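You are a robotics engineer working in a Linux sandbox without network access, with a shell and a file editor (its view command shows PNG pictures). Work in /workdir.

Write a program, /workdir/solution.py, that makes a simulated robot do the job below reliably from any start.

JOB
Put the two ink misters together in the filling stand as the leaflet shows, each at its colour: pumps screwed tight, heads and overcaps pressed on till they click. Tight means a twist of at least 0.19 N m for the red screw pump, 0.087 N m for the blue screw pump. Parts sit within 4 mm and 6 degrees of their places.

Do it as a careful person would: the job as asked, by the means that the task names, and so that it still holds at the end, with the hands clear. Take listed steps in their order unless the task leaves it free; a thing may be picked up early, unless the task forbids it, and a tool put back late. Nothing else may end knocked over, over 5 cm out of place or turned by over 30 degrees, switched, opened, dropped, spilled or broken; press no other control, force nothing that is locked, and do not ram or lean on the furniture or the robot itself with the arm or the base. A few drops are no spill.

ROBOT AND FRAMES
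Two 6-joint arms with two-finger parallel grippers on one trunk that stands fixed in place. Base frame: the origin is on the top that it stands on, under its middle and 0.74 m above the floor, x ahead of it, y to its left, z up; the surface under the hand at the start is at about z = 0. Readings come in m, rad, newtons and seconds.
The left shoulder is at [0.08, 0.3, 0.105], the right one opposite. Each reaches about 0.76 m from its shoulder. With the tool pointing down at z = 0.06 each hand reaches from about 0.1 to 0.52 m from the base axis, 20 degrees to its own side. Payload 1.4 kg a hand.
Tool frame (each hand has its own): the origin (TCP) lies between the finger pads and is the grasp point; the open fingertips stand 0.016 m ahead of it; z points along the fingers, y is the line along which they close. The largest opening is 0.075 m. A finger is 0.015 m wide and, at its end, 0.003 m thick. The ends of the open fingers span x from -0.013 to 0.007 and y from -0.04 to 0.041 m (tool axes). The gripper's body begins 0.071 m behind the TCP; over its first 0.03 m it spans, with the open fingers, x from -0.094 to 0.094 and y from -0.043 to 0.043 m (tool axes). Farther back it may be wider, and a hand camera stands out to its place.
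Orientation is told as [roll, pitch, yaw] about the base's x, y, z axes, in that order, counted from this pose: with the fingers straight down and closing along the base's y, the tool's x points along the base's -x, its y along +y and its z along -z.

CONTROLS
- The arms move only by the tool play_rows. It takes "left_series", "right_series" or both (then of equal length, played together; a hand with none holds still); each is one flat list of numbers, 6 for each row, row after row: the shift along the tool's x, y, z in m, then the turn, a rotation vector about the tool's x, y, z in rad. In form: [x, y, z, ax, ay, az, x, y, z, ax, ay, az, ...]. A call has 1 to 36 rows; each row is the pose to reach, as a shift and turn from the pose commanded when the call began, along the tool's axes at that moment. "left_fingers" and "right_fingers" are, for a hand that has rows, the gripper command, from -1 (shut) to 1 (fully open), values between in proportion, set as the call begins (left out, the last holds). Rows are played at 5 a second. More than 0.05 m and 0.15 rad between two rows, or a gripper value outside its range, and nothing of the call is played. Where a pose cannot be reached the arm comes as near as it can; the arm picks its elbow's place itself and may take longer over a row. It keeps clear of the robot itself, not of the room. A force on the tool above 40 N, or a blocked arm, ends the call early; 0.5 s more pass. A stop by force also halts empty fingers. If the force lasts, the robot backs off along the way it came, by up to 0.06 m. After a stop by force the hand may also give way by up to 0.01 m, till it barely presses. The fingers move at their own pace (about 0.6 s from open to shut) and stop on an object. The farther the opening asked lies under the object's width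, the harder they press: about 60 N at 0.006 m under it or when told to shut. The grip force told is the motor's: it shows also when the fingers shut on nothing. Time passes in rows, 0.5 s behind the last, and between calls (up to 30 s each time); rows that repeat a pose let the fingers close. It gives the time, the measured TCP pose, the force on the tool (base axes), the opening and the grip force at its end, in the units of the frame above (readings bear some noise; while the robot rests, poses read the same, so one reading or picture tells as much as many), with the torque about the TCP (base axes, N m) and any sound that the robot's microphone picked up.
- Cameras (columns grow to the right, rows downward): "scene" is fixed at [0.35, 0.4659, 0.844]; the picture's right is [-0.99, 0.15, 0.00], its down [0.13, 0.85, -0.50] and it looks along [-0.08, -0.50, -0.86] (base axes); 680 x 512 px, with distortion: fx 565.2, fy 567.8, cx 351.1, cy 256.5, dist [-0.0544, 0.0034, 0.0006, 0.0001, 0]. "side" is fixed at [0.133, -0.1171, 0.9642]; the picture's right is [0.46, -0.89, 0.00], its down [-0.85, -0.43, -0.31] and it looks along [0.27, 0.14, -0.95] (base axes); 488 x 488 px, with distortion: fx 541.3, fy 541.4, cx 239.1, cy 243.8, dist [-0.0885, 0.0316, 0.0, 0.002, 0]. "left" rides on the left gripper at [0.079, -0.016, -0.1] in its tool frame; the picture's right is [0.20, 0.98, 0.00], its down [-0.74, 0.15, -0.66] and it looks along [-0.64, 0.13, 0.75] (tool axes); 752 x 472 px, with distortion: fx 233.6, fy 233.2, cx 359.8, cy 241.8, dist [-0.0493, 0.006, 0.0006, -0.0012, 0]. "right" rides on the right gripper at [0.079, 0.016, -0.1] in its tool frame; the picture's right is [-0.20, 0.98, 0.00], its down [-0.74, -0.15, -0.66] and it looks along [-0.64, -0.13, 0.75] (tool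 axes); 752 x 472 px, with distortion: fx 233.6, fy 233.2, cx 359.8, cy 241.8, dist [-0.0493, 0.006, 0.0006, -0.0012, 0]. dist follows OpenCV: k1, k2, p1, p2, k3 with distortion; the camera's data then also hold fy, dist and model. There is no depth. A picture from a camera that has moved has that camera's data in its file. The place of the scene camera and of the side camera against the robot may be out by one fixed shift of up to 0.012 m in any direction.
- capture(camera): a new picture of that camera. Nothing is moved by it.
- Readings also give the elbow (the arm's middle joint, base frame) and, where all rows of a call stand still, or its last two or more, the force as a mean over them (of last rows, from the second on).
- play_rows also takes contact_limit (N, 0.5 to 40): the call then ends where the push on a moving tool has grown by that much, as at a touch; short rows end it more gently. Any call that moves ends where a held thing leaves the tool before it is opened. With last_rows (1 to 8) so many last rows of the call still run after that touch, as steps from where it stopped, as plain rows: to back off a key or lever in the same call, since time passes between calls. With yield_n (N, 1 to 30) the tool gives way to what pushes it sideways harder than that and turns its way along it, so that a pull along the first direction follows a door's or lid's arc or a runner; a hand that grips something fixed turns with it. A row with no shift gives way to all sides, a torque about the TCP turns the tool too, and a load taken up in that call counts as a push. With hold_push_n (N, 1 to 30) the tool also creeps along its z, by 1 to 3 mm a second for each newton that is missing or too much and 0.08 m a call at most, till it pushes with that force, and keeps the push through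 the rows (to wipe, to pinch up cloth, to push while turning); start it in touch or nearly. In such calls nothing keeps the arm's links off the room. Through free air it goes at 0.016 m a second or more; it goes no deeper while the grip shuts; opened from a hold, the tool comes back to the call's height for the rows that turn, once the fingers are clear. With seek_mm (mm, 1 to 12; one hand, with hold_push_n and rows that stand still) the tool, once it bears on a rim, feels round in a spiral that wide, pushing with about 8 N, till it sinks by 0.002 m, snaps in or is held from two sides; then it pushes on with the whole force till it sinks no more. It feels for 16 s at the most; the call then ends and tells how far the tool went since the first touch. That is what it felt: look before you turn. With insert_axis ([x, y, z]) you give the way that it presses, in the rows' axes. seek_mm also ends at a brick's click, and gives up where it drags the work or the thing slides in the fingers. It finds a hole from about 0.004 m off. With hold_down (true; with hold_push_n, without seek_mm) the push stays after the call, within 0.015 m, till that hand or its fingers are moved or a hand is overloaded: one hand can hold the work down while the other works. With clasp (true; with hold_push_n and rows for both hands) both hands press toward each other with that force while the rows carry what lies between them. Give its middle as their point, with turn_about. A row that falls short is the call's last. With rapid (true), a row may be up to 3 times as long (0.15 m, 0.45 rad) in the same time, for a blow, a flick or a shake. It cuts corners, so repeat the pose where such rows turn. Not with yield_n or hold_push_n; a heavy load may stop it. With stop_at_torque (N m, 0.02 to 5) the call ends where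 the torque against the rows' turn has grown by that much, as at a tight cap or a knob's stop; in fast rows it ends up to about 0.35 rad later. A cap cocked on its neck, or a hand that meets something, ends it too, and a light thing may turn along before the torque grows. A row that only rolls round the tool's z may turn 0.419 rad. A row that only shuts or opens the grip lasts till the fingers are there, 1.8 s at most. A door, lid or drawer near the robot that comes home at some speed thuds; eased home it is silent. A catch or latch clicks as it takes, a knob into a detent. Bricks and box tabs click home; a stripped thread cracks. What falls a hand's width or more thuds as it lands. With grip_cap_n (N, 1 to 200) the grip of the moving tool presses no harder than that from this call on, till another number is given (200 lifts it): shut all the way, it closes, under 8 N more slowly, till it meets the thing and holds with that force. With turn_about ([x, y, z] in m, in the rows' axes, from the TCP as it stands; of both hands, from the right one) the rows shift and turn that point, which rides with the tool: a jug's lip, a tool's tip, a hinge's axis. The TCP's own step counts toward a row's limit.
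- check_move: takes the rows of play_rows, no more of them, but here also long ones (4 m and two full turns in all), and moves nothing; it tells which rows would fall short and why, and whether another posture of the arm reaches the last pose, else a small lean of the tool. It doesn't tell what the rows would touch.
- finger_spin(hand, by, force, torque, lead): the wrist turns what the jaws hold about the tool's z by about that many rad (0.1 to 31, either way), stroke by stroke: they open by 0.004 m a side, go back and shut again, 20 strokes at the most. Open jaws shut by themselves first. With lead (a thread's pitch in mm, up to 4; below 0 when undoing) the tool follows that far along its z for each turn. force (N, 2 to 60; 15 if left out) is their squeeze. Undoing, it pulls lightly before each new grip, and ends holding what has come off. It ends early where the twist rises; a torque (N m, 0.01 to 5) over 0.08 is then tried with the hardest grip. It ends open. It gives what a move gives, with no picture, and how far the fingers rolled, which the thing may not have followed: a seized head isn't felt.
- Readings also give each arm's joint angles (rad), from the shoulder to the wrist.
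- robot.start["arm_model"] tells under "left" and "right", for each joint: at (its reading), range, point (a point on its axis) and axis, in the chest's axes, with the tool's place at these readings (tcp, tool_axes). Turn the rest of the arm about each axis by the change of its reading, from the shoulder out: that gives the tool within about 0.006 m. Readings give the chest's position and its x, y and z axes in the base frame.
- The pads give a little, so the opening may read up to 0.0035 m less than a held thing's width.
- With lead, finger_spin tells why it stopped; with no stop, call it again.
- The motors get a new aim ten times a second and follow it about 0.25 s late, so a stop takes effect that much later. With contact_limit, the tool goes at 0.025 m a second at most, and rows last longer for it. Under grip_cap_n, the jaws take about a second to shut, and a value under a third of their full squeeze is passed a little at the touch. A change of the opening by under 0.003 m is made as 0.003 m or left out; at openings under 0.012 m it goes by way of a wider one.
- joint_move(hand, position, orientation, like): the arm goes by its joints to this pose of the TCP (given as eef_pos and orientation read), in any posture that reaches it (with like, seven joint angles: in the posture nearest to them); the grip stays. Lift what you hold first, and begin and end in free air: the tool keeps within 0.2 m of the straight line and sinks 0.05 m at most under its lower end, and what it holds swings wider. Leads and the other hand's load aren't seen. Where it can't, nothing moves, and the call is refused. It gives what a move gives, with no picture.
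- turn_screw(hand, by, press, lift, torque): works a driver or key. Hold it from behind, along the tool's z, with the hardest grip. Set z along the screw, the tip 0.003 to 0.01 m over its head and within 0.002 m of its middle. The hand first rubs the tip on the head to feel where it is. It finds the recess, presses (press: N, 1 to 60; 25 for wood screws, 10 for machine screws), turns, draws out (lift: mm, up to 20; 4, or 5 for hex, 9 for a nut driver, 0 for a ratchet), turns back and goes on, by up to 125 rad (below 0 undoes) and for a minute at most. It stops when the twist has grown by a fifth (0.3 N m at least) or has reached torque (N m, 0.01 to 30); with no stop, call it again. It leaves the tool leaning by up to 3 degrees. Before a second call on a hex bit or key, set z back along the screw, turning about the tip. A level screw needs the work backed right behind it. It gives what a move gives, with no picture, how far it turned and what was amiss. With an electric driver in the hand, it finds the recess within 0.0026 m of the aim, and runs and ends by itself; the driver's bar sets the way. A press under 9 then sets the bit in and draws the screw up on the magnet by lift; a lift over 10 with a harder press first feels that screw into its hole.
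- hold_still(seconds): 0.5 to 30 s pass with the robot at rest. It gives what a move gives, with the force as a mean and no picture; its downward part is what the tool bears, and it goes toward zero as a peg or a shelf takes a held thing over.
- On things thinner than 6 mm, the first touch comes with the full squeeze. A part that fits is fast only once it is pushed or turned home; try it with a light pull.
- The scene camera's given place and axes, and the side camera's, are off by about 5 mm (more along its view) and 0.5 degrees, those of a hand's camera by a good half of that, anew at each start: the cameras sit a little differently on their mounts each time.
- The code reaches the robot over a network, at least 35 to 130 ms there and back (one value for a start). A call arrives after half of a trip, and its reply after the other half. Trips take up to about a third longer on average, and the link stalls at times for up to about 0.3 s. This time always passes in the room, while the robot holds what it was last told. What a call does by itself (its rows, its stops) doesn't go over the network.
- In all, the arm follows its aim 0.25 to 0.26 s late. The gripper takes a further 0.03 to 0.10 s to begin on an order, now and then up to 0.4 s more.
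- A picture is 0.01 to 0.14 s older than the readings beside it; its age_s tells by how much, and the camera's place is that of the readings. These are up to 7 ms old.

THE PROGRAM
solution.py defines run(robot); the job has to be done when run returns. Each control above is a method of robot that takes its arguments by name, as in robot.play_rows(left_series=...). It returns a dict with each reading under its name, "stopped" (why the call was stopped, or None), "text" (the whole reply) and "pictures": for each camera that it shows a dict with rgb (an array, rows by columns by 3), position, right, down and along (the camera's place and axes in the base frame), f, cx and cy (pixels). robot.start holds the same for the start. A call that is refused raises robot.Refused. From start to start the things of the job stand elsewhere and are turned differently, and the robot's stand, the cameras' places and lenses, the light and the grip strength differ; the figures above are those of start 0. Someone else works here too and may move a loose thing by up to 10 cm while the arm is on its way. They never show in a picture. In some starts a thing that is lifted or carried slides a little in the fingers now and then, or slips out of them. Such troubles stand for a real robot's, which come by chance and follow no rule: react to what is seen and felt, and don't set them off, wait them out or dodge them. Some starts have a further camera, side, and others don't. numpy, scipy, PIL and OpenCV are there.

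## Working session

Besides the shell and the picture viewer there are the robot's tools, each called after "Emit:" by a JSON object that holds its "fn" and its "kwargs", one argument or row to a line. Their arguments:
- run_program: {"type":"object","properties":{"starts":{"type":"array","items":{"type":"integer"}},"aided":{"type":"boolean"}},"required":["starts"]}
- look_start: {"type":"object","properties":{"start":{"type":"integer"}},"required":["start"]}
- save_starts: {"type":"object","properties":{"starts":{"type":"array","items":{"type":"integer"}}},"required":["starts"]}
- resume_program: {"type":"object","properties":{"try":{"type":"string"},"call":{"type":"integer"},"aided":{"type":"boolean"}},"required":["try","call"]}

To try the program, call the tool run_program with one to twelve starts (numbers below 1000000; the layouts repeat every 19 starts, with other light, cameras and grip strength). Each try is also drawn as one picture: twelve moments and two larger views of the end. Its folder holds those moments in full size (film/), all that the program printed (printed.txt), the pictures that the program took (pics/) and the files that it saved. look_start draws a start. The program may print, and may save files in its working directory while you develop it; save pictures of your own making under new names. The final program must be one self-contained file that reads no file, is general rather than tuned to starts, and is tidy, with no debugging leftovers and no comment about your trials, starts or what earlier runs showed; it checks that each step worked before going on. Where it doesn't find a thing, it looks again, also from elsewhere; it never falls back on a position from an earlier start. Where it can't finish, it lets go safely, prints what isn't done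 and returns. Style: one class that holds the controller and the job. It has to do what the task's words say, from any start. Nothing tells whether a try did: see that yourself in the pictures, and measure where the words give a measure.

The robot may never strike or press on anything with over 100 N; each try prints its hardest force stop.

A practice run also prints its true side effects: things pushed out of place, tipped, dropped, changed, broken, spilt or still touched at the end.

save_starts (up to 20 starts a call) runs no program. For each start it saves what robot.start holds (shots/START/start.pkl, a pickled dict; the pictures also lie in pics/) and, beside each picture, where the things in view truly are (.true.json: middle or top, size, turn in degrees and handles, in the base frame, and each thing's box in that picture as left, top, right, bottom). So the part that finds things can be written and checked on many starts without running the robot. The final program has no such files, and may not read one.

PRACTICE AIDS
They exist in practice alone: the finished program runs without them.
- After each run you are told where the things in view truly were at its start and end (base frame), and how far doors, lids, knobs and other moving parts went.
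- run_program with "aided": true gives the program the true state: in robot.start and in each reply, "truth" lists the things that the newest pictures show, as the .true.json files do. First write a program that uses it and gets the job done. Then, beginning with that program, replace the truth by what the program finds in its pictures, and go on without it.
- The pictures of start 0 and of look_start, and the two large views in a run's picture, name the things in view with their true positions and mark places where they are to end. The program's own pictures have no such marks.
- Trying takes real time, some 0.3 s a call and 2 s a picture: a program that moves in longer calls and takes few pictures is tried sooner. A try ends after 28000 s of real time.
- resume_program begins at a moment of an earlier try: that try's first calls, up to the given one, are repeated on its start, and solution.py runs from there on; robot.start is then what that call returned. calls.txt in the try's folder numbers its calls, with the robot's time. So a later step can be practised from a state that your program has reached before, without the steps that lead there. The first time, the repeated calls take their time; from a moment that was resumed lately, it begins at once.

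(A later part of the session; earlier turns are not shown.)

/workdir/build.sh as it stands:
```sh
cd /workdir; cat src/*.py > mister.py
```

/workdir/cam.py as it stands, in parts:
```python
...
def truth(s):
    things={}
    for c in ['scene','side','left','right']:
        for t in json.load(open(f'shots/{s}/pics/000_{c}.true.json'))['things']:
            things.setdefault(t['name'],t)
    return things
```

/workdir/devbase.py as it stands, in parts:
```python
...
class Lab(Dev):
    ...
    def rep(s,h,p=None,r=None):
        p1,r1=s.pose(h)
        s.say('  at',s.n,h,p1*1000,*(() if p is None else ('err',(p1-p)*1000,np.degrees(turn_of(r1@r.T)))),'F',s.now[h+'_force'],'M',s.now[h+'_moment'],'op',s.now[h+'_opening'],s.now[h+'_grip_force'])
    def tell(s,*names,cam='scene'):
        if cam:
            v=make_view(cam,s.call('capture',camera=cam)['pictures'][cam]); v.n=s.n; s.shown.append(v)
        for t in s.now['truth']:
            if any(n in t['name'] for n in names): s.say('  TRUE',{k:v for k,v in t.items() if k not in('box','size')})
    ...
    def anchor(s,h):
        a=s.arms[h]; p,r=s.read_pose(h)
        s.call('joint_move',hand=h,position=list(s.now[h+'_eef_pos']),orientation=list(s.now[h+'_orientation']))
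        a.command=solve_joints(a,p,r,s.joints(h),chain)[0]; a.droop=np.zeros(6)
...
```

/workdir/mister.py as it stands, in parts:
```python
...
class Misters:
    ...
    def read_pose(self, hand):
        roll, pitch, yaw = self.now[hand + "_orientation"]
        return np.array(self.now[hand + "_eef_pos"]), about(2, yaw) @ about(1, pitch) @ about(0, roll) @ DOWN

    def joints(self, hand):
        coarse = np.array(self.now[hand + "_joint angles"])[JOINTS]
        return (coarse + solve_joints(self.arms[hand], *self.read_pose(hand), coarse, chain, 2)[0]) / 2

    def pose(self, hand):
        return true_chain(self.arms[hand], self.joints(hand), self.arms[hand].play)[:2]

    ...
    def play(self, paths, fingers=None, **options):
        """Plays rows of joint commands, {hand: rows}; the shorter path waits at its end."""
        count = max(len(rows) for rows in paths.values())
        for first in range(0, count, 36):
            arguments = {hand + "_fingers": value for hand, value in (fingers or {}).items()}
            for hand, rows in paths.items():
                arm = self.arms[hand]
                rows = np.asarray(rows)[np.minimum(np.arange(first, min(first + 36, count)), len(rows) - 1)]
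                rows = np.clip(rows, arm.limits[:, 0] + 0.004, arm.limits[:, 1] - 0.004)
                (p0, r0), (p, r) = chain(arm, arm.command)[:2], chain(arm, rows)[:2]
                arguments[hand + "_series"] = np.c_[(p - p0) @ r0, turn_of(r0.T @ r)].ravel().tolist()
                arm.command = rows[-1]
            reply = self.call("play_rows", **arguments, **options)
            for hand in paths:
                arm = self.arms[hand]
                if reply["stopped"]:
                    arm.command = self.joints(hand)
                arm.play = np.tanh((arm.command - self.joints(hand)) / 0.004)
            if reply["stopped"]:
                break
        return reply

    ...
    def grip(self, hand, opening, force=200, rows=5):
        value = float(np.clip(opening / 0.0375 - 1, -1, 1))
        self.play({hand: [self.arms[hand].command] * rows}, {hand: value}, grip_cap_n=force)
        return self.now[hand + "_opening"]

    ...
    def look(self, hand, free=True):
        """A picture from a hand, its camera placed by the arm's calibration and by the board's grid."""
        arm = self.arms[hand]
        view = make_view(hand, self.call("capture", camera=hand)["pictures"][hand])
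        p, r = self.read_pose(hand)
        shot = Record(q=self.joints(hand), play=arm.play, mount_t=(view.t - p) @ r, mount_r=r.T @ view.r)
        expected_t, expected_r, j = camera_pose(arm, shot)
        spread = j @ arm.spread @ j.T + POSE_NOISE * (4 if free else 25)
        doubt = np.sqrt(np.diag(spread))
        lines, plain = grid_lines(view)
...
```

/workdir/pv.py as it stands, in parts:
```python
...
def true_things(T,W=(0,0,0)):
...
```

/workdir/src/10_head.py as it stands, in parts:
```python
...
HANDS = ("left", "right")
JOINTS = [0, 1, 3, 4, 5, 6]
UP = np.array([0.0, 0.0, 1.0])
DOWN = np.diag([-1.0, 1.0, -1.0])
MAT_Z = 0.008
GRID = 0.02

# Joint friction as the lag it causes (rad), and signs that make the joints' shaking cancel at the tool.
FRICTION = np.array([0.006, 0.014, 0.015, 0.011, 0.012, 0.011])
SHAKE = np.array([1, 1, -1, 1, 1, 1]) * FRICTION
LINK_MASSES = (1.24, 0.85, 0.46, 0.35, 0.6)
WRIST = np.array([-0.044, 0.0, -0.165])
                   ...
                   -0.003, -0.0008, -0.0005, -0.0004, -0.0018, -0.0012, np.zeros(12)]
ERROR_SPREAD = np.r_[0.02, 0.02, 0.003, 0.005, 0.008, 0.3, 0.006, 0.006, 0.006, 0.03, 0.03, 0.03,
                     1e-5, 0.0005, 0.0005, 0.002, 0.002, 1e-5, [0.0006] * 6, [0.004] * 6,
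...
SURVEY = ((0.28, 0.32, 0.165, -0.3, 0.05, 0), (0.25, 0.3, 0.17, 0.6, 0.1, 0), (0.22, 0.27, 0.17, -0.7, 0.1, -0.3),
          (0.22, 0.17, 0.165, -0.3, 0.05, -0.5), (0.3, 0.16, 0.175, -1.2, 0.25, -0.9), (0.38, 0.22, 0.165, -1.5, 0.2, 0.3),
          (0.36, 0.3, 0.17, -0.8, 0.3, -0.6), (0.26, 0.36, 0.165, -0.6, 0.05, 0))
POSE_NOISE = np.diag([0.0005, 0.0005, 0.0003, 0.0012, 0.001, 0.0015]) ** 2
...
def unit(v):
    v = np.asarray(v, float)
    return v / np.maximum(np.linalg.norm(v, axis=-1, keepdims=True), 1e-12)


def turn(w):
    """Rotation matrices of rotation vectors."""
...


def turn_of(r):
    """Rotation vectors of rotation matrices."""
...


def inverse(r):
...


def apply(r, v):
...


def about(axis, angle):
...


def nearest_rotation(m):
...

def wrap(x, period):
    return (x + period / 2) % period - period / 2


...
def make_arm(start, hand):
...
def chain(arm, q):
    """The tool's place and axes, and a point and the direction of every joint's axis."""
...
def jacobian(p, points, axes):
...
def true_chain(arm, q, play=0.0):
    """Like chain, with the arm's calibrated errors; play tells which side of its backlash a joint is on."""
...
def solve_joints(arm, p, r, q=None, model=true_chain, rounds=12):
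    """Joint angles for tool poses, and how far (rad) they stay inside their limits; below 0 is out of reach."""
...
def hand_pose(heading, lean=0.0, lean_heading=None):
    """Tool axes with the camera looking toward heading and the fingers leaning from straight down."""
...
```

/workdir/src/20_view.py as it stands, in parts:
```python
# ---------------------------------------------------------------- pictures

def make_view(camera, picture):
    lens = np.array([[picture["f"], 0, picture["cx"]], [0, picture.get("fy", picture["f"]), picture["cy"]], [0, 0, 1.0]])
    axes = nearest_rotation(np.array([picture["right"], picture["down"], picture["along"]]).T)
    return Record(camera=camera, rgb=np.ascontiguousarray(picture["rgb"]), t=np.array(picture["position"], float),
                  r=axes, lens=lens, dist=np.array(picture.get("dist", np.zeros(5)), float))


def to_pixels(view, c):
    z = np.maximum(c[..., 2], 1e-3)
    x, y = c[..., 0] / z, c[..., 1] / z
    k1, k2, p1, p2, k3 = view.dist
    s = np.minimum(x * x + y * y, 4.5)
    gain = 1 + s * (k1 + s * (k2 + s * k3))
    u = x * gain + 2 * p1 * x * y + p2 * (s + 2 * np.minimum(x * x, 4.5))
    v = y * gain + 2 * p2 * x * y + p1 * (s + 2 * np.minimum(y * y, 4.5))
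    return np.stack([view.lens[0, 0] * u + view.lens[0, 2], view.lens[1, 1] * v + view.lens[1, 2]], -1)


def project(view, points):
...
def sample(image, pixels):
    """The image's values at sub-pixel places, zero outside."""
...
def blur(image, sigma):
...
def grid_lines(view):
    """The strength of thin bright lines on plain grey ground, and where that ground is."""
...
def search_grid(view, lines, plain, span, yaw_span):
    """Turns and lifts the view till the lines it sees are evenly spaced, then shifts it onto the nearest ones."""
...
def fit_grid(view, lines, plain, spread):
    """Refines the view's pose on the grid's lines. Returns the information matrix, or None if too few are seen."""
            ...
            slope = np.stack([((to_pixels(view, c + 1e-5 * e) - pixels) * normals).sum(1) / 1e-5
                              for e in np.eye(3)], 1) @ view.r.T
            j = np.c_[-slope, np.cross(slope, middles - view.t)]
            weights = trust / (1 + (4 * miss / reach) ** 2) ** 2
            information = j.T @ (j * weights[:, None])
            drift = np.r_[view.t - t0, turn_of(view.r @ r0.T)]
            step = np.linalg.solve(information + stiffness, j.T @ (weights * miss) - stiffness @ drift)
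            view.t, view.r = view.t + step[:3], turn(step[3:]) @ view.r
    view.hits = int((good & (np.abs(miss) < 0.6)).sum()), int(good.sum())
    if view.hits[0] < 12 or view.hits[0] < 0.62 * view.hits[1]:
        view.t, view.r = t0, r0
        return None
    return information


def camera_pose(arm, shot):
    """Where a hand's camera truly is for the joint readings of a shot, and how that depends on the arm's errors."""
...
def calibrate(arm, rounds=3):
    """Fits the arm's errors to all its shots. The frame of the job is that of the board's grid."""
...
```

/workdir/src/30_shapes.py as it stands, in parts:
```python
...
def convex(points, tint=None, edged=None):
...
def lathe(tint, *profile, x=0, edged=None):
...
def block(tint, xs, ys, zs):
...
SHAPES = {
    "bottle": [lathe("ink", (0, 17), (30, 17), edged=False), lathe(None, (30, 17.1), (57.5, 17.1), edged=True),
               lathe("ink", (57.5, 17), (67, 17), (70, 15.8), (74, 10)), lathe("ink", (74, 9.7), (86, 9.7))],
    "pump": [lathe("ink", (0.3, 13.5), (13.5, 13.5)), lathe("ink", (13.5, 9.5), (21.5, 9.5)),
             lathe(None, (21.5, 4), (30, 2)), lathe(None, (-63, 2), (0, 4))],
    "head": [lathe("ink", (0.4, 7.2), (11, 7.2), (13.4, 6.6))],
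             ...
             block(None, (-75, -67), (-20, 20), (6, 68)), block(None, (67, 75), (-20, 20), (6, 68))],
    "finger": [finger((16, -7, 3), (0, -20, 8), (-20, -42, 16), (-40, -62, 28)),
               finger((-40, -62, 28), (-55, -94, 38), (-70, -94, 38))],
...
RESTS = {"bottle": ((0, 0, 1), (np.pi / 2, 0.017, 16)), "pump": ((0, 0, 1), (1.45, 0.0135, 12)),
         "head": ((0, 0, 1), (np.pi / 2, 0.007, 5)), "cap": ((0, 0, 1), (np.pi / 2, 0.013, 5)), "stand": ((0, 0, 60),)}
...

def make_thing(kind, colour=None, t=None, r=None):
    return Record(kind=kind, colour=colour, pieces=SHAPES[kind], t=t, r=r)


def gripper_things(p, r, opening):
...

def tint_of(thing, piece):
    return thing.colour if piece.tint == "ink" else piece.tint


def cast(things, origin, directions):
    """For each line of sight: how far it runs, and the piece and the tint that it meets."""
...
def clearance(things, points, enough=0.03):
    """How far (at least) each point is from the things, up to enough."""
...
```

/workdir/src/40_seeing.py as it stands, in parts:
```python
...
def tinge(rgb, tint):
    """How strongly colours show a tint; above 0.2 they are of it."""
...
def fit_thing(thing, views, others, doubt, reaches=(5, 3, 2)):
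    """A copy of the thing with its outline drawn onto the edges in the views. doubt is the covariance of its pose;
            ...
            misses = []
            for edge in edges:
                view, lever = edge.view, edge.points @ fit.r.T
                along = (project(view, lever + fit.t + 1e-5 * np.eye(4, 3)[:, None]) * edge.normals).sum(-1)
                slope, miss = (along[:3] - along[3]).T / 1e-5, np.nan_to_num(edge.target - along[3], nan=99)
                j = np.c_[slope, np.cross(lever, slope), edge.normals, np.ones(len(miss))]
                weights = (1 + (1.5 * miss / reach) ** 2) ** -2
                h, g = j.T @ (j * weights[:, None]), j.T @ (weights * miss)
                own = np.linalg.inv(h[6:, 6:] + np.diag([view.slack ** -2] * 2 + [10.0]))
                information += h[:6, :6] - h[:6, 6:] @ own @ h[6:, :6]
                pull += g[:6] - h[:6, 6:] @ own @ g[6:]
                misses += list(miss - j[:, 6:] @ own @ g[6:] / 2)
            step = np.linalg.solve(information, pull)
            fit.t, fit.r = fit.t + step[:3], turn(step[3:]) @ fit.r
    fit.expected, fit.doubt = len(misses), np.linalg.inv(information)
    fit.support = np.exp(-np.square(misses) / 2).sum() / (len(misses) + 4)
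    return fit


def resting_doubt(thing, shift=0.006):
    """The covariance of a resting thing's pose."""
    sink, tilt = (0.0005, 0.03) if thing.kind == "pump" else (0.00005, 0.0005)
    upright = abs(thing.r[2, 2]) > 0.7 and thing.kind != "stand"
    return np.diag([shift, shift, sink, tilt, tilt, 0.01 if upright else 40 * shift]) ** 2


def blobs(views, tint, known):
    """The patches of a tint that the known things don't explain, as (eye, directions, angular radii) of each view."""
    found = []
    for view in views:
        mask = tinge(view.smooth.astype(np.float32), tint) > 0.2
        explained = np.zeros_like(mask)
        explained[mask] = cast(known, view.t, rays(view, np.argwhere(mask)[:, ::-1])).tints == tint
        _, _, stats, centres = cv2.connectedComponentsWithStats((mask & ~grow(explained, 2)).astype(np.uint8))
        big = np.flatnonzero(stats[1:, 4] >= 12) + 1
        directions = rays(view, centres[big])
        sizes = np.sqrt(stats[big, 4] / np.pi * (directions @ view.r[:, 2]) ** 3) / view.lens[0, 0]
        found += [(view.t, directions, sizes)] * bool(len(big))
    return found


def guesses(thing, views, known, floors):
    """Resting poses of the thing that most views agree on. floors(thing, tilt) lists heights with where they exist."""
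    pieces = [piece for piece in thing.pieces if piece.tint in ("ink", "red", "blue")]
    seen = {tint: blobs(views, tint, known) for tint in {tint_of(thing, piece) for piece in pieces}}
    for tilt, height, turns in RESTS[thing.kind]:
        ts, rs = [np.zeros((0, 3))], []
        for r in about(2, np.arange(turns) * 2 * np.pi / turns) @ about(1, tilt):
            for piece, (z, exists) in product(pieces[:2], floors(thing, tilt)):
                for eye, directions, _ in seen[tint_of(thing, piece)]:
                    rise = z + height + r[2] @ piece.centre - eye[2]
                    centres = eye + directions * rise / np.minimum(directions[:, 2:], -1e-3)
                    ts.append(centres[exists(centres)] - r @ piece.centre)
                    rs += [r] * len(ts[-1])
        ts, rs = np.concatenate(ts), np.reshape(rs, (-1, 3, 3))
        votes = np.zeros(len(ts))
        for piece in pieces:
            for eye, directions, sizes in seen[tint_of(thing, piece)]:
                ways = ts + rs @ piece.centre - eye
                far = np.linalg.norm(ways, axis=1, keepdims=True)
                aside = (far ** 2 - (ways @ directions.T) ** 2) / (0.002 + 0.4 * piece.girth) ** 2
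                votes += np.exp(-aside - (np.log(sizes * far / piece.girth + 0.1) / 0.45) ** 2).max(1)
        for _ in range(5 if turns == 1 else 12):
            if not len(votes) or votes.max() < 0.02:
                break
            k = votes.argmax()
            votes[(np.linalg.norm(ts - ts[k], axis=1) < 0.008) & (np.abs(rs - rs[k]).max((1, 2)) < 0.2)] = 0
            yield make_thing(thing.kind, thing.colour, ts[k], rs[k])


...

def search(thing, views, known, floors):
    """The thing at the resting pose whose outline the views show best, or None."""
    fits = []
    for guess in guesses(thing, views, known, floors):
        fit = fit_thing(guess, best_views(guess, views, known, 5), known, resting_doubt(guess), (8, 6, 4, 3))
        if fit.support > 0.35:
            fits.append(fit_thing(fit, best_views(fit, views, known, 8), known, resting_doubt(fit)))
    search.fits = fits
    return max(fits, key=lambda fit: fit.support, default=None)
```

```bash
cd /workdir && python3 - <<'EOF'
s=open('src/10_head.py').read()
a=s.index('# Joint friction'); b=s.index('LINK_MASSES')
s=s[:a]+'''# The parts in the leaflet's order: their size, where and how hard they are gripped (height on the part, depth in the
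# fingers), how far they are lifted, and the height of their foot when they are home.
PARTS = {
    "bottle": Record(width=0.034, length=0.086, height=0.058, depth=0.004, force=20, lift=0.055, seat=0.012),
    "pump": Record(width=0.027, length=0.030, height=0.0115, depth=0.009, force=18, lift=0.085, seat=0.089),
    "head": Record(width=0.014, length=0.013, height=0.0075, depth=0.0125, force=30, lift=0.03, seat=0.114),
    "cap": Record(width=0.0255, length=0.031, height=0.017, depth=0.008, force=12, lift=0.045, seat=0.104),
}
HOLES = {"red": np.array([-0.045, 0.008, 0.004]), "blue": np.array([0.045, 0.008, 0.004])}
STAND_Z, RACK_Z, NECK_Z, STEP_Z, STEM_Z, HEAD_Z = 0.038, 0.082, 0.098, 0.111, 0.119, 0.127
TUBE = 0.063
THREAD = 0.006
TIGHT = {"red": 0.19, "blue": 0.087}

# The joints: stiffness (N m / rad), friction as the lag that it causes, and a shaking that frees them of it (rad).
STIFFNESS = np.array([80.0, 80.0, 80.0, 10.0, 10.0, 10.0])
FRICTION = np.array([0.006, 0.014, 0.017, 0.015, 0.015, 0.013])
SHAKE = (np.linspace(1, 0.15, 26) * (-1) ** np.arange(26))[:, None] * [0.022, 0.05, -0.054, 0.05, 0.048, 0.044]
'''+s[b:]
s=s.replace("ERROR_SPREAD = np.r_[0.02, 0.02, 0.003,","ERROR_SPREAD = np.r_[0.02, 0.02, 0.005,")
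s=s.replace('''def wrap(x, period):''','''def righting(axis):
    """The least turn that sets an axis upright."""
    return turn(unit(np.cross(axis, UP)) * np.arccos(np.clip(axis[2], -1, 1)))


def wrap(x, period):''')
open('src/10_head.py','w').write(s)

s=open('src/30_shapes.py').read()
s=s.replace('''def make_thing(kind, colour=None, t=None, r=None):
    return Record(kind=kind, colour=colour, pieces=SHAPES[kind], t=t, r=r)
''','''def make_thing(kind, colour=None, t=None, r=np.eye(3)):
    """missed is the number of the view from which on its place is unknown; facing tells that its ends are told apart."""
    return Record(kind=kind, colour=colour, pieces=SHAPES[kind], t=t, r=r, missed=None, seated=False,
                  facing=kind not in ("head", "cap"))


def moved(thing, t, r):
    return Record(**{**vars(thing), "t": t, "r": r})


def carried(held, p, r):
    """Where a held part is when the tool has this pose."""
    return moved(held.thing, p + r @ held.t, r @ held.r)
''')
s=s.replace('''    "finger": [''','''    "board": [block(None, (-170, 170), (-420, 420), (0, 8)),
              convex([(x, y, z) for x, z in ((172, 0), (365, 265), (600, 265), (600, 0)) for y in (-900, 900)])],
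    "table": [block(None, (-300, 900), (-900, 900), (-90, 0)), lathe(None, (0, 60), (900, 60))],
    "base": [lathe(None, (0, 60), (150, 60))],
    "finger": [''')
open('src/30_shapes.py','w').write(s)

s=open('src/20_view.py').read()
s=s.replace('''    view.hits = int((good & (np.abs(miss) < 0.6)).sum()), int(good.sum())
    if view.hits[0] < 12 or view.hits[0] < 0.62 * view.hits[1]:
''','''    if (good & (np.abs(miss) < 0.6)).sum() < max(12, 0.62 * good.sum()):
''')
s+='''def gauge(view, spread):
    """Sets the view's pose by the grid, given its covariance. Returns the information matrix, or None."""
    t, r, doubt = view.t, view.r, np.sqrt(np.diag(spread))
    lines, plain = grid_lines(view)
    information = fit_grid(view, lines, plain, spread) if doubt[:3].max() < 0.003 else None
    if information is None and search_grid(view, lines, plain, 2.5 * doubt[3:5].max(), min(2.5 * doubt[5], 0.78)) > 6:
        information = fit_grid(view, lines, plain, spread + 25 * POSE_NOISE)
    if information is not None:
        miss = np.r_[view.t - t, turn_of(view.r @ r.T)]
        if miss @ np.linalg.solve(spread + np.linalg.inv(information + np.eye(6)), miss) < 40:
            return information
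    view.t, view.r = t, r
    return None


'''
open('src/20_view.py','w').write(s)

s=open('src/40_seeing.py').read()
a=s.index('def resting_doubt'); b=s.index('def blobs')
s=s[:a]+'''def resting_doubt(thing, shift=0.006):
    """The covariance of a resting thing's pose."""
    sink, tilt = (0.0005, 0.03) if thing.kind == "pump" else (0.00005, 0.002 if thing.seated else 0.0005)
    upright = abs(thing.r[2, 2]) > 0.7 and thing.kind != "stand"
    return np.diag([shift, shift, sink, tilt, tilt, 0.01 if upright else 20 * shift]) ** 2


def pivoted(doubt, lever):
    """A pose's covariance, from that of a point that lies by lever away from its origin."""
    shift = np.eye(6)
    shift[:3, 3:] = np.cross(np.eye(3), lever)
    return shift @ doubt @ shift.T


'''+s[b:]
s=s.replace("cast(known, view.t, rays","cast(known + view.gripper, view.t, rays")
a=s.index('def guesses'); b=s.index('        ts, rs = np.concatenate(ts)')
s=s[:a]+'''def guesses(thing, views, known):
    """The resting poses of the thing that most views agree on."""
    pieces = [piece for piece in thing.pieces if piece.tint in ("ink", "red", "blue")]
    seen = {tint: blobs(views, tint, known) for tint in {tint_of(thing, piece) for piece in pieces}}
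    for tilt, height, turns in RESTS[thing.kind]:
        hangs = thing.kind == "pump" and not tilt
        floors = [RACK_Z] if hangs else [MAT_Z] if thing.kind == "stand" else [0, MAT_Z, 0.014, STAND_Z, RACK_Z]
        ts, rs, feet = [np.zeros((0, 3))], [], []
        for r, piece, floor in product(about(2, np.arange(turns) * 2 * np.pi / turns) @ about(1, tilt), pieces[:2], floors):
            for eye, directions, _ in seen[tint_of(thing, piece)]:
                rise = floor + height + r[2] @ piece.centre - eye[2]
                ts.append(eye + directions * rise / np.minimum(directions[:, 2:], -1e-3) - r @ piece.centre)
                rs += [r] * len(directions)
                feet += [MAT_Z if hangs else floor] * len(directions)
        ts, rs = np.concatenate(ts), np.reshape(rs, (-1, 3, 3))
        middles = ts + rs @ pieces[0].centre
        good = (clearance(known, np.c_[middles[:, :2], np.array(feet) - 0.001], 0.001) < 0)
        good &= (clearance(known, middles, 0.001) > 0) & (np.abs(middles[:, :2] - [0.35, 0]) < [0.3, 0.62]).all(1)
        ts, rs = ts[good], rs[good]
'''+s[s.index('        votes = np.zeros(len(ts))'):]
s=s.replace("def search(thing, views, known, floors):","def search(thing, views, known):").replace("guesses(thing, views, known, floors)","guesses(thing, views, known)").replace("    search.fits = fits\n","")
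s=s.replace("    fit.expected, fit.doubt = len(misses), np.linalg.inv(information)\n","    fit.expected, fit.sightings = len(misses), len(edges)\n")
s+='''def find_board(views):
    """The middle of the grey board."""
    xs, ys = np.arange(0, 0.7, 0.004), np.arange(-0.75, 0.75, 0.004)
    cells = np.stack(np.broadcast_arrays(xs[:, None], ys, MAT_Z), -1)
    votes, counts = np.zeros(cells.shape[:2]), np.full(cells.shape[:2], 0.5)
    for view in views:
        pixels = project(view, cells)
        rgb = sample(view.smooth, pixels).astype(np.float32)
        seen = (rgb.max(-1) > 0) & (pixels[..., 1] < view.lens[1, 2]) & ((cells - view.t) @ view.r[:, 2] > 0.05)
        votes += seen * np.where(tinge(rgb, "wood") > 0.12, -1, 1)
        counts += seen
    i, j = np.unravel_index(cv2.boxFilter(votes / counts, -1, (211, 85), borderType=cv2.BORDER_CONSTANT).argmax(), votes.shape)
    return np.array([xs[i], ys[j], 0])


def hollowness(thing, views, others):
    """Evidence that the foot of a cap or head is its open end: a hollow shows a purer colour than the outer wall."""
    part, evidence = PARTS[thing.kind], 0.0
    angles = np.arange(12) * np.pi / 6
    disc = np.vstack([np.c_[np.cos(angles), np.sin(angles), 0 * angles] * k * part.width for k in (0.08, 0.25)])
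    for view, (sign, height) in product(views, ((1, 0), (-1, part.length))):
        eye = (view.t - thing.t) @ thing.r
        wall = unit(eye * [1, 1, 0]) * part.width * 0.48 + np.linspace(0.15, 0.85, 8)[:, None] * part.length * UP
        points = np.vstack([disc + height * UP, wall]) @ thing.r.T + thing.t
        far = np.linalg.norm(points - view.t, axis=1)
        size = sign * (height - eye[2]) / far[0] ** 2 * view.lens[0, 0] * part.width
        rgb = sample(view.smooth, project(view, points)).astype(np.float32)
        if size > 5 and rgb.max(1).min() > 0 and (cast(others + view.gripper, view.t, unit(points - view.t)).depths > far).all():
            pallor = (rgb.min(1) + 2) / (rgb.max(1) + 2)
            ratio = np.percentile(pallor[:len(disc)], 30) / np.percentile(pallor[len(disc):], 30)
            evidence += sign * np.clip(np.log(0.62 / ratio) / 0.3, -1, 1) * min(size / 15, 1.5) ** 2
    return evidence


'''
open('src/40_seeing.py','w').write(s)
EOF
cat > src/45_planning.py <<'EOF'
# ---------------------------------------------------------------- grips and free space

def surface(pieces, spacing):
    """Points spread over the pieces' corners, edges and faces."""
    clouds = []
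    for piece in pieces:
        n = int(2 * piece.radius / spacing) + 1
        weights = np.array(sorted(((i, j, n - i - j) for i in range(n + 1) for j in range(n + 1 - i)), key=min)) / n
        points = np.einsum("wk,tkc->wtc", weights, piece.points[ConvexHull(piece.points).simplices]).reshape(-1, 3)
        clouds += [piece.points, points[np.unique(np.round(points / spacing), axis=0, return_index=True)[1]]]
    return np.vstack(clouds)


FINGER_CLOUD = np.vstack([surface(SHAPES["finger"][:1], 0.006), surface(SHAPES["finger"][1:], 0.02)])
HAND_CLOUD = surface(SHAPES["hand"], 0.022)
SPINS = about(2, np.radians(np.arange(0, 360, 10)))
FINGERTIP = np.array([0.004, 0.0, 0.016])


def margins(arm, q, opening, things, load=np.zeros((0, 3))):
    """The free space (m) round an arm in each posture, less an allowance that grows away from the fingertips."""
    p, r, joints, _ = true_chain(arm, q)
    finger = FINGER_CLOUD + np.reshape(opening, (-1, 1, 1)) * [0, 0.5, 0] + np.zeros((len(q), 1, 1))
    rest = np.vstack([HAND_CLOUD, load]) + np.zeros((len(q), 1, 1))
    cloud = np.concatenate([rest, finger, finger * [1, -1, 1]], 1)
    points = cloud @ inverse(r) + p[:, None]
    gaps = clearance(things, points + 0.0025 * UP) - 0.04 * np.linalg.norm((cloud - FINGERTIP)[..., ::2], axis=-1)
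    forearm = joints[:, 2:3] + (joints[:, 3:4] - joints[:, 2:3]) * np.linspace(0.2, 1, 7)[:, None]
    links = clearance(things, np.concatenate([forearm, joints[:, 4:]], 1), 0.08) - 0.045
    upper, body = joints[:, 2:3] - joints[:, 1:2], points[:, :len(HAND_CLOUD)] - joints[:, 1:2]
    nearest = np.clip((body * upper).sum(-1, keepdims=True) / (upper ** 2).sum(-1, keepdims=True), 0, 1) * upper
    return np.concatenate([gaps, links, np.linalg.norm(body - nearest, axis=-1) - 0.045], 1).min(1)


def rate(arm, p, r, opening, lift, things):
    """Joint angles for tool poses, and their worth (about 1 at best, below 0.25 useless): room in the joints and
    round the hand, on the way down from lift above."""
    shape = r.shape[:-2]
    p, r = np.broadcast_to(p, shape + (3,)).reshape(-1, 3), r.reshape(-1, 3, 3)
    opening = np.broadcast_to(opening, shape).ravel()
    q, room, space = np.zeros((2, len(p), 6)), np.full(len(p), -1.0), np.full(len(p), 0.03)
    k = np.flatnonzero((r[:, 2, 2] < -0.12) & (np.linalg.norm(p - arm.points[1], axis=1) < 0.75))
    if len(k):
        q[:, k], rooms = solve_joints(arm, p[k] + np.array([0, lift])[:, None, None] * UP, r[k])
        room[k] = np.where(np.abs(q[0, k] - q[1, k]).max(1) < 1, rooms.min(0), -1)
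    for part in (0, 0.25, 0.6, 1) if lift else (0,):
        k = np.flatnonzero((room > 0.05) & (space > 0.002))
        if len(k):
            space[k] = np.minimum(space[k], margins(arm, q[0, k] + (q[1, k] - q[0, k]) * part, opening[k], things))
    worth = np.minimum(np.minimum(space / 0.008, room / 0.2), 1)
    worth = np.where(worth > 0.25, worth + 0.1 * np.minimum(space / 0.02, 1) + 0.1 * np.minimum(room / 0.6, 1), 0)
    return q[0].reshape(shape + (6,)), worth.reshape(shape)


def grip_styles(kind):
    """Tool poses on a part, in its frame: from the side at every pitch, and for the small parts by their two ends."""
    part = PARTS[kind]
    small = kind in ("head", "cap")
    pitches = np.radians(np.arange(-170, 181, 10) if small else np.arange(-80, 81, 10))
    r = np.concatenate([hand_pose(0 * pitches, pitches), about(0, [-np.pi / 2, np.pi / 2][:2 * small]) @ DOWN])
    by_ends = np.arange(len(r)) >= len(pitches)
    return Record(p=np.where(by_ends, part.length / 2, part.height)[:, None] * UP - r[..., 2] * part.depth, r=r,
                  width=np.where(by_ends, part.length, part.width),
                  awkward=np.r_[0.2 * np.abs(pitches - 0.3), [0.2] * 2 * small])


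def rate_grips(arm, thing, styles, things):
    """For each style of grip, its best turn about the part's axis: worth, tool pose and the fingers' opening."""
    frames = thing.r @ SPINS
    p, r = thing.t + apply(frames, styles.p[:, None]), frames @ styles.r[:, None]
    rows, best = np.arange(len(p)), None
    for gap, share in ((0.008, 1), (0.004, 0.55)):
        opening = styles.width + 2 * gap
        worth = rate(arm, p, r, opening[:, None], PARTS[thing.kind].lift, things)[1]
        worth = np.minimum(worth, 1.2 * share) * (np.abs(r[..., 2, 1]) < 0.37) * (1 - 0.5 * np.abs(r[..., 2, 1]))
        k = worth.argmax(1)
        found = Record(worth=worth[rows, k], p=p[rows, k], r=r[rows, k], opening=opening)
        if best is None:
            best = found
        better = found.worth > best.worth
        for key, values in vars(best).items():
            values[better] = vars(found)[key][better]
    return best


def raised(arm, q, z):
    """A posture with the tool lifted to z, leaning outward as far as the wrist needs it."""
    p, r = true_chain(arm, q)[:2]
    if p[2] >= z:
        return q
    outward = unit((p - arm.points[0]) * [1, 1, 0])
    leans = turn(np.cross(outward, UP) * np.arange(0, 1.01, 0.1)[:, None])
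    postures, room = solve_joints(arm, np.r_[p[:2], z], leans @ r, np.tile(q, (len(leans), 1)))
    return postures[(room > 0.04).argmax()] if (room > 0.04).any() else None


def spaced(arm, stations, step):
    """Postures along a way through joint stations, the tool at most step (m) and a matching turn apart."""
    blend = np.linspace(0, 1, 11)[1:, None]
    dense = np.vstack([stations[0]] + [a + (b - a) * blend for a, b in zip(stations, stations[1:])])
    p, r = chain(arm, dense)[:2]
    lengths = np.maximum(np.linalg.norm(np.diff(p, axis=0), axis=1) / step,
                         np.linalg.norm(turn_of(r[1:] @ inverse(r[:-1])), axis=1) / min(0.12, 6 * step))
    marks = np.r_[0, np.cumsum(lengths + 1e-9)]
    wanted = np.linspace(0, marks[-1], int(marks[-1]) + 2)[1:]
    return np.stack([np.interp(wanted, marks, dense[:, i]) for i in range(6)], 1)


def route(arm, start, goal, opening, things, load):
    """Joint stations of a free way, up, across and down, or None."""
    ends = true_chain(arm, np.array([start, goal]))[0]
    at_ends = np.minimum(margins(arm, np.array([start, goal]), opening, things, load), 0.018)
    best, best_spare = None, -0.012
    for detour, z in product((False, True), (0.14, 0.17, 0.2, 0.23, 0.26, 0.3)):
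        tops = [raised(arm, q, z) for q in (start, goal)]
        if any(q is None for q in tops):
            continue
        middle = [(tops[0] + tops[1]) / 2 + [0, -0.25, 0, 0, 0, 0]] * detour
        stations = np.array([start, tops[0], *middle, tops[1], goal])
        way = spaced(arm, stations, 0.012)
        away = np.linalg.norm(true_chain(arm, way)[0][:, None] - ends, axis=-1)
        needed = np.minimum((at_ends + 0.1 * away).min(1), 0.018) - 0.002
        spare = (margins(arm, way, opening, things, load) - needed).min()
        if spare > best_spare and ((way > arm.limits[:, 0]) & (way < arm.limits[:, 1])).all():
            best, best_spare = stations, spare
        if best_spare >= 0:
            break
    return best


EOF
sh build.sh; python3 - <<'EOF'
from pv import *
print(len(FINGER_CLOUD),len(HAND_CLOUD))
for k in (0,1,2,3,4,5,6,7,8,11,12):
    V,K=found(k); T=cam.truth(k); W=K[0].t[:2]-T['filling stand']['centre'][:2]
    t0=time.time(); b=find_board(V)
    print(k,(b[:2]-W-T['mister project board']['centre'][:2])*1000,'%.2f'%(time.time()-t0),['%s %.1f'%(th.kind,hollowness(th,V,[x for x in K if x is not th])) for th in K if th.kind in('cap','head')])
EOF
```

```text
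341 220
0 [1.85 2.13] 0.13 ['cap -0.7', 'cap -1.0', 'head 0.5', 'head 2.9']
1 [-2.23  1.91] 0.13 ['cap 1.1', 'cap 1.1', 'head 0.9', 'head 2.2']
2 [1.87 1.68] 0.12 ['cap -0.4', 'cap 1.4', 'head 0.5', 'head 3.1']
3 [ 1.85 -2.1 ] 0.12 ['cap 8.4', 'cap 0.5', 'head 2.3', 'head 1.0']
4 [2.   1.93] 0.13 ['cap 2.0', 'cap 0.4', 'head 0.5', 'head 1.9']
5 [-2.3  -2.13] 0.11 ['cap -0.6', 'cap 1.6', 'head 0.2', 'head 2.4']
6 [ 1.84 -1.95] 0.10 ['cap 2.9', 'cap 0.0', 'head -0.0', 'head 1.4']
7 [1.83 1.67] 0.13 ['cap 1.0', 'cap 1.0', 'head 1.7', 'head 1.5']
8 [ 1.68 -2.02] 0.12 ['cap 8.3', 'cap -1.1', 'head 1.0', 'head 2.1']
11 [ 1.86 -2.17] 0.13 ['cap 2.3', 'cap -2.6', 'head 2.6', 'head 0.0']
12 [1.83 1.8 ] 0.13 ['cap 1.1', 'cap -0.3', 'head 0.0', 'head 2.5']
```

```bash
cd /workdir && cat > src/50_control.py <<'EOF'
class Misters:
    """The controller of the two arms and the job that it does. A step that goes wrong raises RuntimeError."""

    def __init__(self, robot):
        self.robot = robot
        self.now = dict(robot.start)
        self.arms = {hand: make_arm(robot.start, hand) for hand in HANDS}
        for hand, arm in self.arms.items():
            arm.command, arm.adrift, arm.parked, arm.low = self.joints(hand), True, False, 0.0
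            arm.play, arm.droop, arm.lag = np.zeros(6), np.zeros(6), FRICTION.copy()
            side = 1 if hand == "left" else -1
            arm.survey = [solve_joints(arm, [x, side * y, z], hand_pose(side * heading, lean, side * way), model=chain)[0]
                          for x, y, z, heading, lean, way in SURVEY]
        self.room = [make_thing("table", None, np.zeros(3))]
        self.things, self.views, self.pictures = {}, [], 0
        self.held, self.clicked = None, False

    # ------------------------------------------------------------ readings

    def call(self, name, **arguments):
        try:
            reply = getattr(self.robot, name)(**arguments)
        except self.robot.Refused as refusal:
            raise RuntimeError(f"{name} was refused: {refusal}") from None
        self.now.update(reply)
        self.clicked |= any(sound in str(reply.get("heard")) for sound in ("snap", "click"))
        return reply

    def read_pose(self, hand):
        roll, pitch, yaw = self.now[hand + "_orientation"]
        return np.array(self.now[hand + "_eef_pos"]), about(2, yaw) @ about(1, pitch) @ about(0, roll) @ DOWN

    def joints(self, hand):
        coarse = np.array(self.now[hand + "_joint angles"])[JOINTS]
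        return (coarse + solve_joints(self.arms[hand], *self.read_pose(hand), coarse, chain, 2)[0]) / 2

    def pose(self, hand):
        return true_chain(self.arms[hand], self.joints(hand), self.arms[hand].play)[:2]

    # ------------------------------------------------------------ motion

    def play(self, hand, postures, **options):
        """Plays joint commands as rows, with further rows between those that lie too far apart."""
        arm = self.arms[hand]
        postures = np.clip(np.vstack([arm.command, postures]), arm.limits[:, 0] + 0.004, arm.limits[:, 1] - 0.004)
        p, r = chain(arm, postures)[:2]
        sizes = np.maximum(np.linalg.norm(np.diff(p, axis=0), axis=1) / 0.046,
                           np.linalg.norm(turn_of(r[1:] @ inverse(r[:-1])), axis=1) / 0.143)
        rows = np.vstack([np.linspace(a, b, int(size) + 2)[1:] for a, b, size in zip(postures, postures[1:], sizes)])
        arm.parked = False
        for first in range(0, len(rows), 36):
            (p0, r0), (p, r) = chain(arm, arm.command)[:2], chain(arm, rows[first:first + 36])[:2]
            series = np.c_[(p - p0) @ r0, turn_of(r0.T @ r)].ravel().tolist()
            stopped = self.call("play_rows", **{hand + "_series": series}, **options)["stopped"]
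            arm.command = self.joints(hand) if stopped else rows[first:first + 36][-1]
            arm.play = np.tanh((arm.command - arm.droop - self.joints(hand)) / 0.004)
            if stopped:
                arm.adrift = True
                raise RuntimeError(f"the {hand} arm was stopped: {stopped}")

    def grip(self, hand, opening, force=200):
        fingers = {hand + "_fingers": float(np.clip(opening / 0.0375 - 1, -1, 1))}
        self.play(hand, [self.arms[hand].command] * (4 if opening else 7), grip_cap_n=force, **fingers)

    def anchor(self, hand):
        """Rows count from the pose commanded last; a joint move in free air makes that pose known."""
        arm = self.arms[hand]
        command = solve_joints(arm, *self.read_pose(hand), self.joints(hand), chain)[0]
        self.call("joint_move", hand=hand, position=list(self.now[hand + "_eef_pos"]),
                  orientation=list(self.now[hand + "_orientation"]))
        arm.command, arm.adrift, arm.droop = command, False, np.zeros(6)

    def glide(self, hand, p, r, free=True):
        """A slow straight move that leads every joint by its friction, and in free air learns that friction."""
        arm, start = self.arms[hand], self.joints(hand)
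        p0, r0 = true_chain(arm, start)[:2]
        twist = turn_of(r @ r0.T)
        parts = np.linspace(0, 1, 3 + int(np.linalg.norm(p - p0) / 0.007 + np.linalg.norm(twist) / 0.06))[:, None]
        way, room = solve_joints(arm, p0 + (p - p0) * parts, turn(twist * parts) @ r0, start + 0 * parts)
        way = np.vstack([start, way[1:][np.cumprod(room[1:] > -0.05) > 0]])
        if len(way) > 1:
            signs = np.tanh(np.diff(way, axis=0) * len(way) / 0.003)
            rows = way[1:] + arm.lag * signs + arm.droop
            self.play(hand, np.vstack([rows, rows[-1]]))
            steady = free * (np.abs(way[-1] - start) > 0.012) * (np.abs(signs.mean(0)) > 0.9)
            arm.lag += 0.5 * steady * (np.clip((rows[-1] - arm.droop - self.joints(hand)) * signs[-1], 0.003, 0.03) - arm.lag)

    def shift(self, hand, rise, free=True):
        p, r = self.pose(hand)
        self.glide(hand, p + rise * UP, r, free)

    def place(self, hand, goal, tolerance=0.001):
        """Brings the joints to a posture closely: shakes off their friction and makes up for the arm's droop."""
        arm = self.arms[hand]
        p, r = true_chain(arm, goal)[:2]
        if np.linalg.norm(p - self.pose(hand)[0]) > 0.005:
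            self.glide(hand, p, r)
        for _ in range(3):
            centre = goal + arm.droop
            self.play(hand, np.vstack([centre, centre + SHAKE, centre]))
            arm.play = np.zeros(6)
            arm.droop = np.clip(arm.droop + 0.7 * (goal - self.joints(hand)), -0.025, 0.025)
            if np.linalg.norm(p - self.pose(hand)[0]) < tolerance:
                break

    def swing(self, hand, point, depth):
        """Lowers a point of the tool by the shoulder alone, so that the other joints stay exactly where they are."""
        arm, q = self.arms[hand], self.joints(hand)
        p, r, points, axes = true_chain(arm, q)
        angle = -depth / jacobian(p + r @ point, points, axes)[2, 1]
        goal = arm.command.copy()
        goal[1] = q[1] + arm.droop[1] + np.sign(angle) * arm.lag[1] + angle
        self.play(hand, np.linspace(arm.command, goal, 3 + int(abs(goal[1] - arm.command[1]) / 0.006))[1:])

    def bearing(self, hand, q, force):
        """The commands with which the fingertips push down with a force in these postures."""
        arm = self.arms[hand]
        p, r, points, axes = true_chain(arm, q)
        torques = -force * jacobian(p + apply(r, FINGERTIP), points, axes)[..., 2, :]
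        return q + arm.droop + torques / STIFFNESS + FRICTION * [0, 1, 1, 0, 0, 0] * bool(force)

    def push(self, hand, q, force):
        command = self.bearing(hand, q, force)
        self.play(hand, np.vstack([spaced(self.arms[hand], [self.arms[hand].command, command], 0.008), command]))

    def withdraw(self, hand):
        """Goes straight up from where the hand has been working low."""
        arm = self.arms[hand]
        height, arm.low = arm.low - self.pose(hand)[0][2], 0.0
        if height > 0.003:
            self.shift(hand, height, free=False)

    def travel(self, hand, goal):
        """Takes a hand to a posture over a free way, the other one parked."""
        for other, arm in self.arms.items():
            if other != hand and not arm.parked:
                self.park(other)
        self.fly(hand, goal)

    def fly(self, hand, goal):
        arm = self.arms[hand]
        self.withdraw(hand)
        if arm.adrift:
            self.anchor(hand)
        stations = route(arm, self.joints(hand), goal, self.now[hand + "_opening"], self.obstacles(hand), self.load(hand))
        if stations is None:
            raise RuntimeError(f"the {hand} arm has no free way")
        stations = [arm.command, *(stations[1:] + arm.droop)]
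        self.play(hand, np.vstack([np.vstack([spaced(arm, [a, b], 0.03), b]) for a, b in zip(stations, stations[1:])
                                   if a is stations[0] or np.abs(a - b).max() > 1e-3]))

    def park(self, hand):
        self.fly(hand, self.arms[hand].survey[-1])
        self.arms[hand].parked = True

    # ------------------------------------------------------------ the scene

    def resting(self, *but):
        """The room and the things whose places are known."""
        but += (self.held.thing,) if self.held else ()
        return self.room + [thing for thing in self.things.values()
                            if thing.t is not None and not any(thing is other for other in but)]

    def obstacles(self, hand, *but):
        other = self.arms[HANDS[hand == "left"]]
        return self.resting(*but) + gripper_things(*true_chain(other, other.survey[-1])[:2], 0.075)

    def load(self, hand):
        if not self.held or self.held.hand != hand:
            return np.zeros((0, 3))
        return surface(self.held.thing.pieces, 0.012) @ self.held.r.T + self.held.t

    def base_of(self, part):
        return self.things[("stand", None) if part.kind == "bottle" else ("bottle", part.colour)]

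    def on_axis(self, part, z):
        """The point at a height on the axis of the part's place."""
        base = self.base_of(part)
        foot = base.t + base.r @ HOLES[part.colour] if part.kind == "bottle" else base.t
        return foot + base.r[:, 2] * (z - foot[2])

    def home(self, part):
        """The part where it is to be let go of."""
        return moved(part, self.on_axis(part, PARTS[part.kind].seat + THREAD * (part.kind == "pump")), np.eye(3))

    def at_home(self, part):
        return (np.linalg.norm(part.t - self.on_axis(part, part.t[2])) < 0.003 and part.r[2, 2] > 0.99
                and PARTS[part.kind].seat - 0.003 < part.t[2] < self.home(part).t[2] + 0.0035)

    # ------------------------------------------------------------ seeing

    def look(self, hand, free=True):
        """A picture from a hand, its camera placed by the arm's calibration and by the board's grid."""
        arm = self.arms[hand]
        free = free and not (self.held and self.held.thing.kind == "bottle")
        view = make_view(self.call("capture", camera=hand)["pictures"][hand])
        p, r = self.read_pose(hand)
        shot = Record(q=self.joints(hand), play=arm.play, mount_t=(view.t - p) @ r, mount_r=r.T @ view.r)
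        view.t, view.r, j = camera_pose(arm, shot)
        information = gauge(view, j @ arm.spread @ j.T + POSE_NOISE * (4 if free else 16))
        if information is not None and free:
            shot.t, shot.r, shot.information = view.t, view.r, information
            arm.shots.append(shot)
            calibrate(arm)
        self.pictures += 1
        view.hand, view.shot, view.number, view.opening = hand, shot, self.pictures, self.now[hand + "_opening"]
        view.slack = 2.0 if information is None else 0.5
        mount(view, arm)
        self.views = self.views[-39:] + [view]
        self.review(view)
        return view

    def around(self, thing, view):
        """What else may hide the thing in a view."""
        holds_other = self.held and self.held.thing is not thing and self.held.hand == view.hand
        return self.resting(thing) + ([carried(self.held, *view.tool)] if holds_other else [])

    def review(self, view):
        """Notes the things that a view shows not to be where they were."""
        for thing in self.resting():
            if thing.kind in RESTS and thing.missed is None and not thing.seated:
                fit = fit_thing(thing, [view], self.around(thing, view), resting_doubt(thing, 0.003), (6, 3))
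                if fit.expected > 30 and fit.support < 0.25:
                    thing.missed = view.number

    def follow(self, thing, view):
        """Updates a resting thing's place from one view."""
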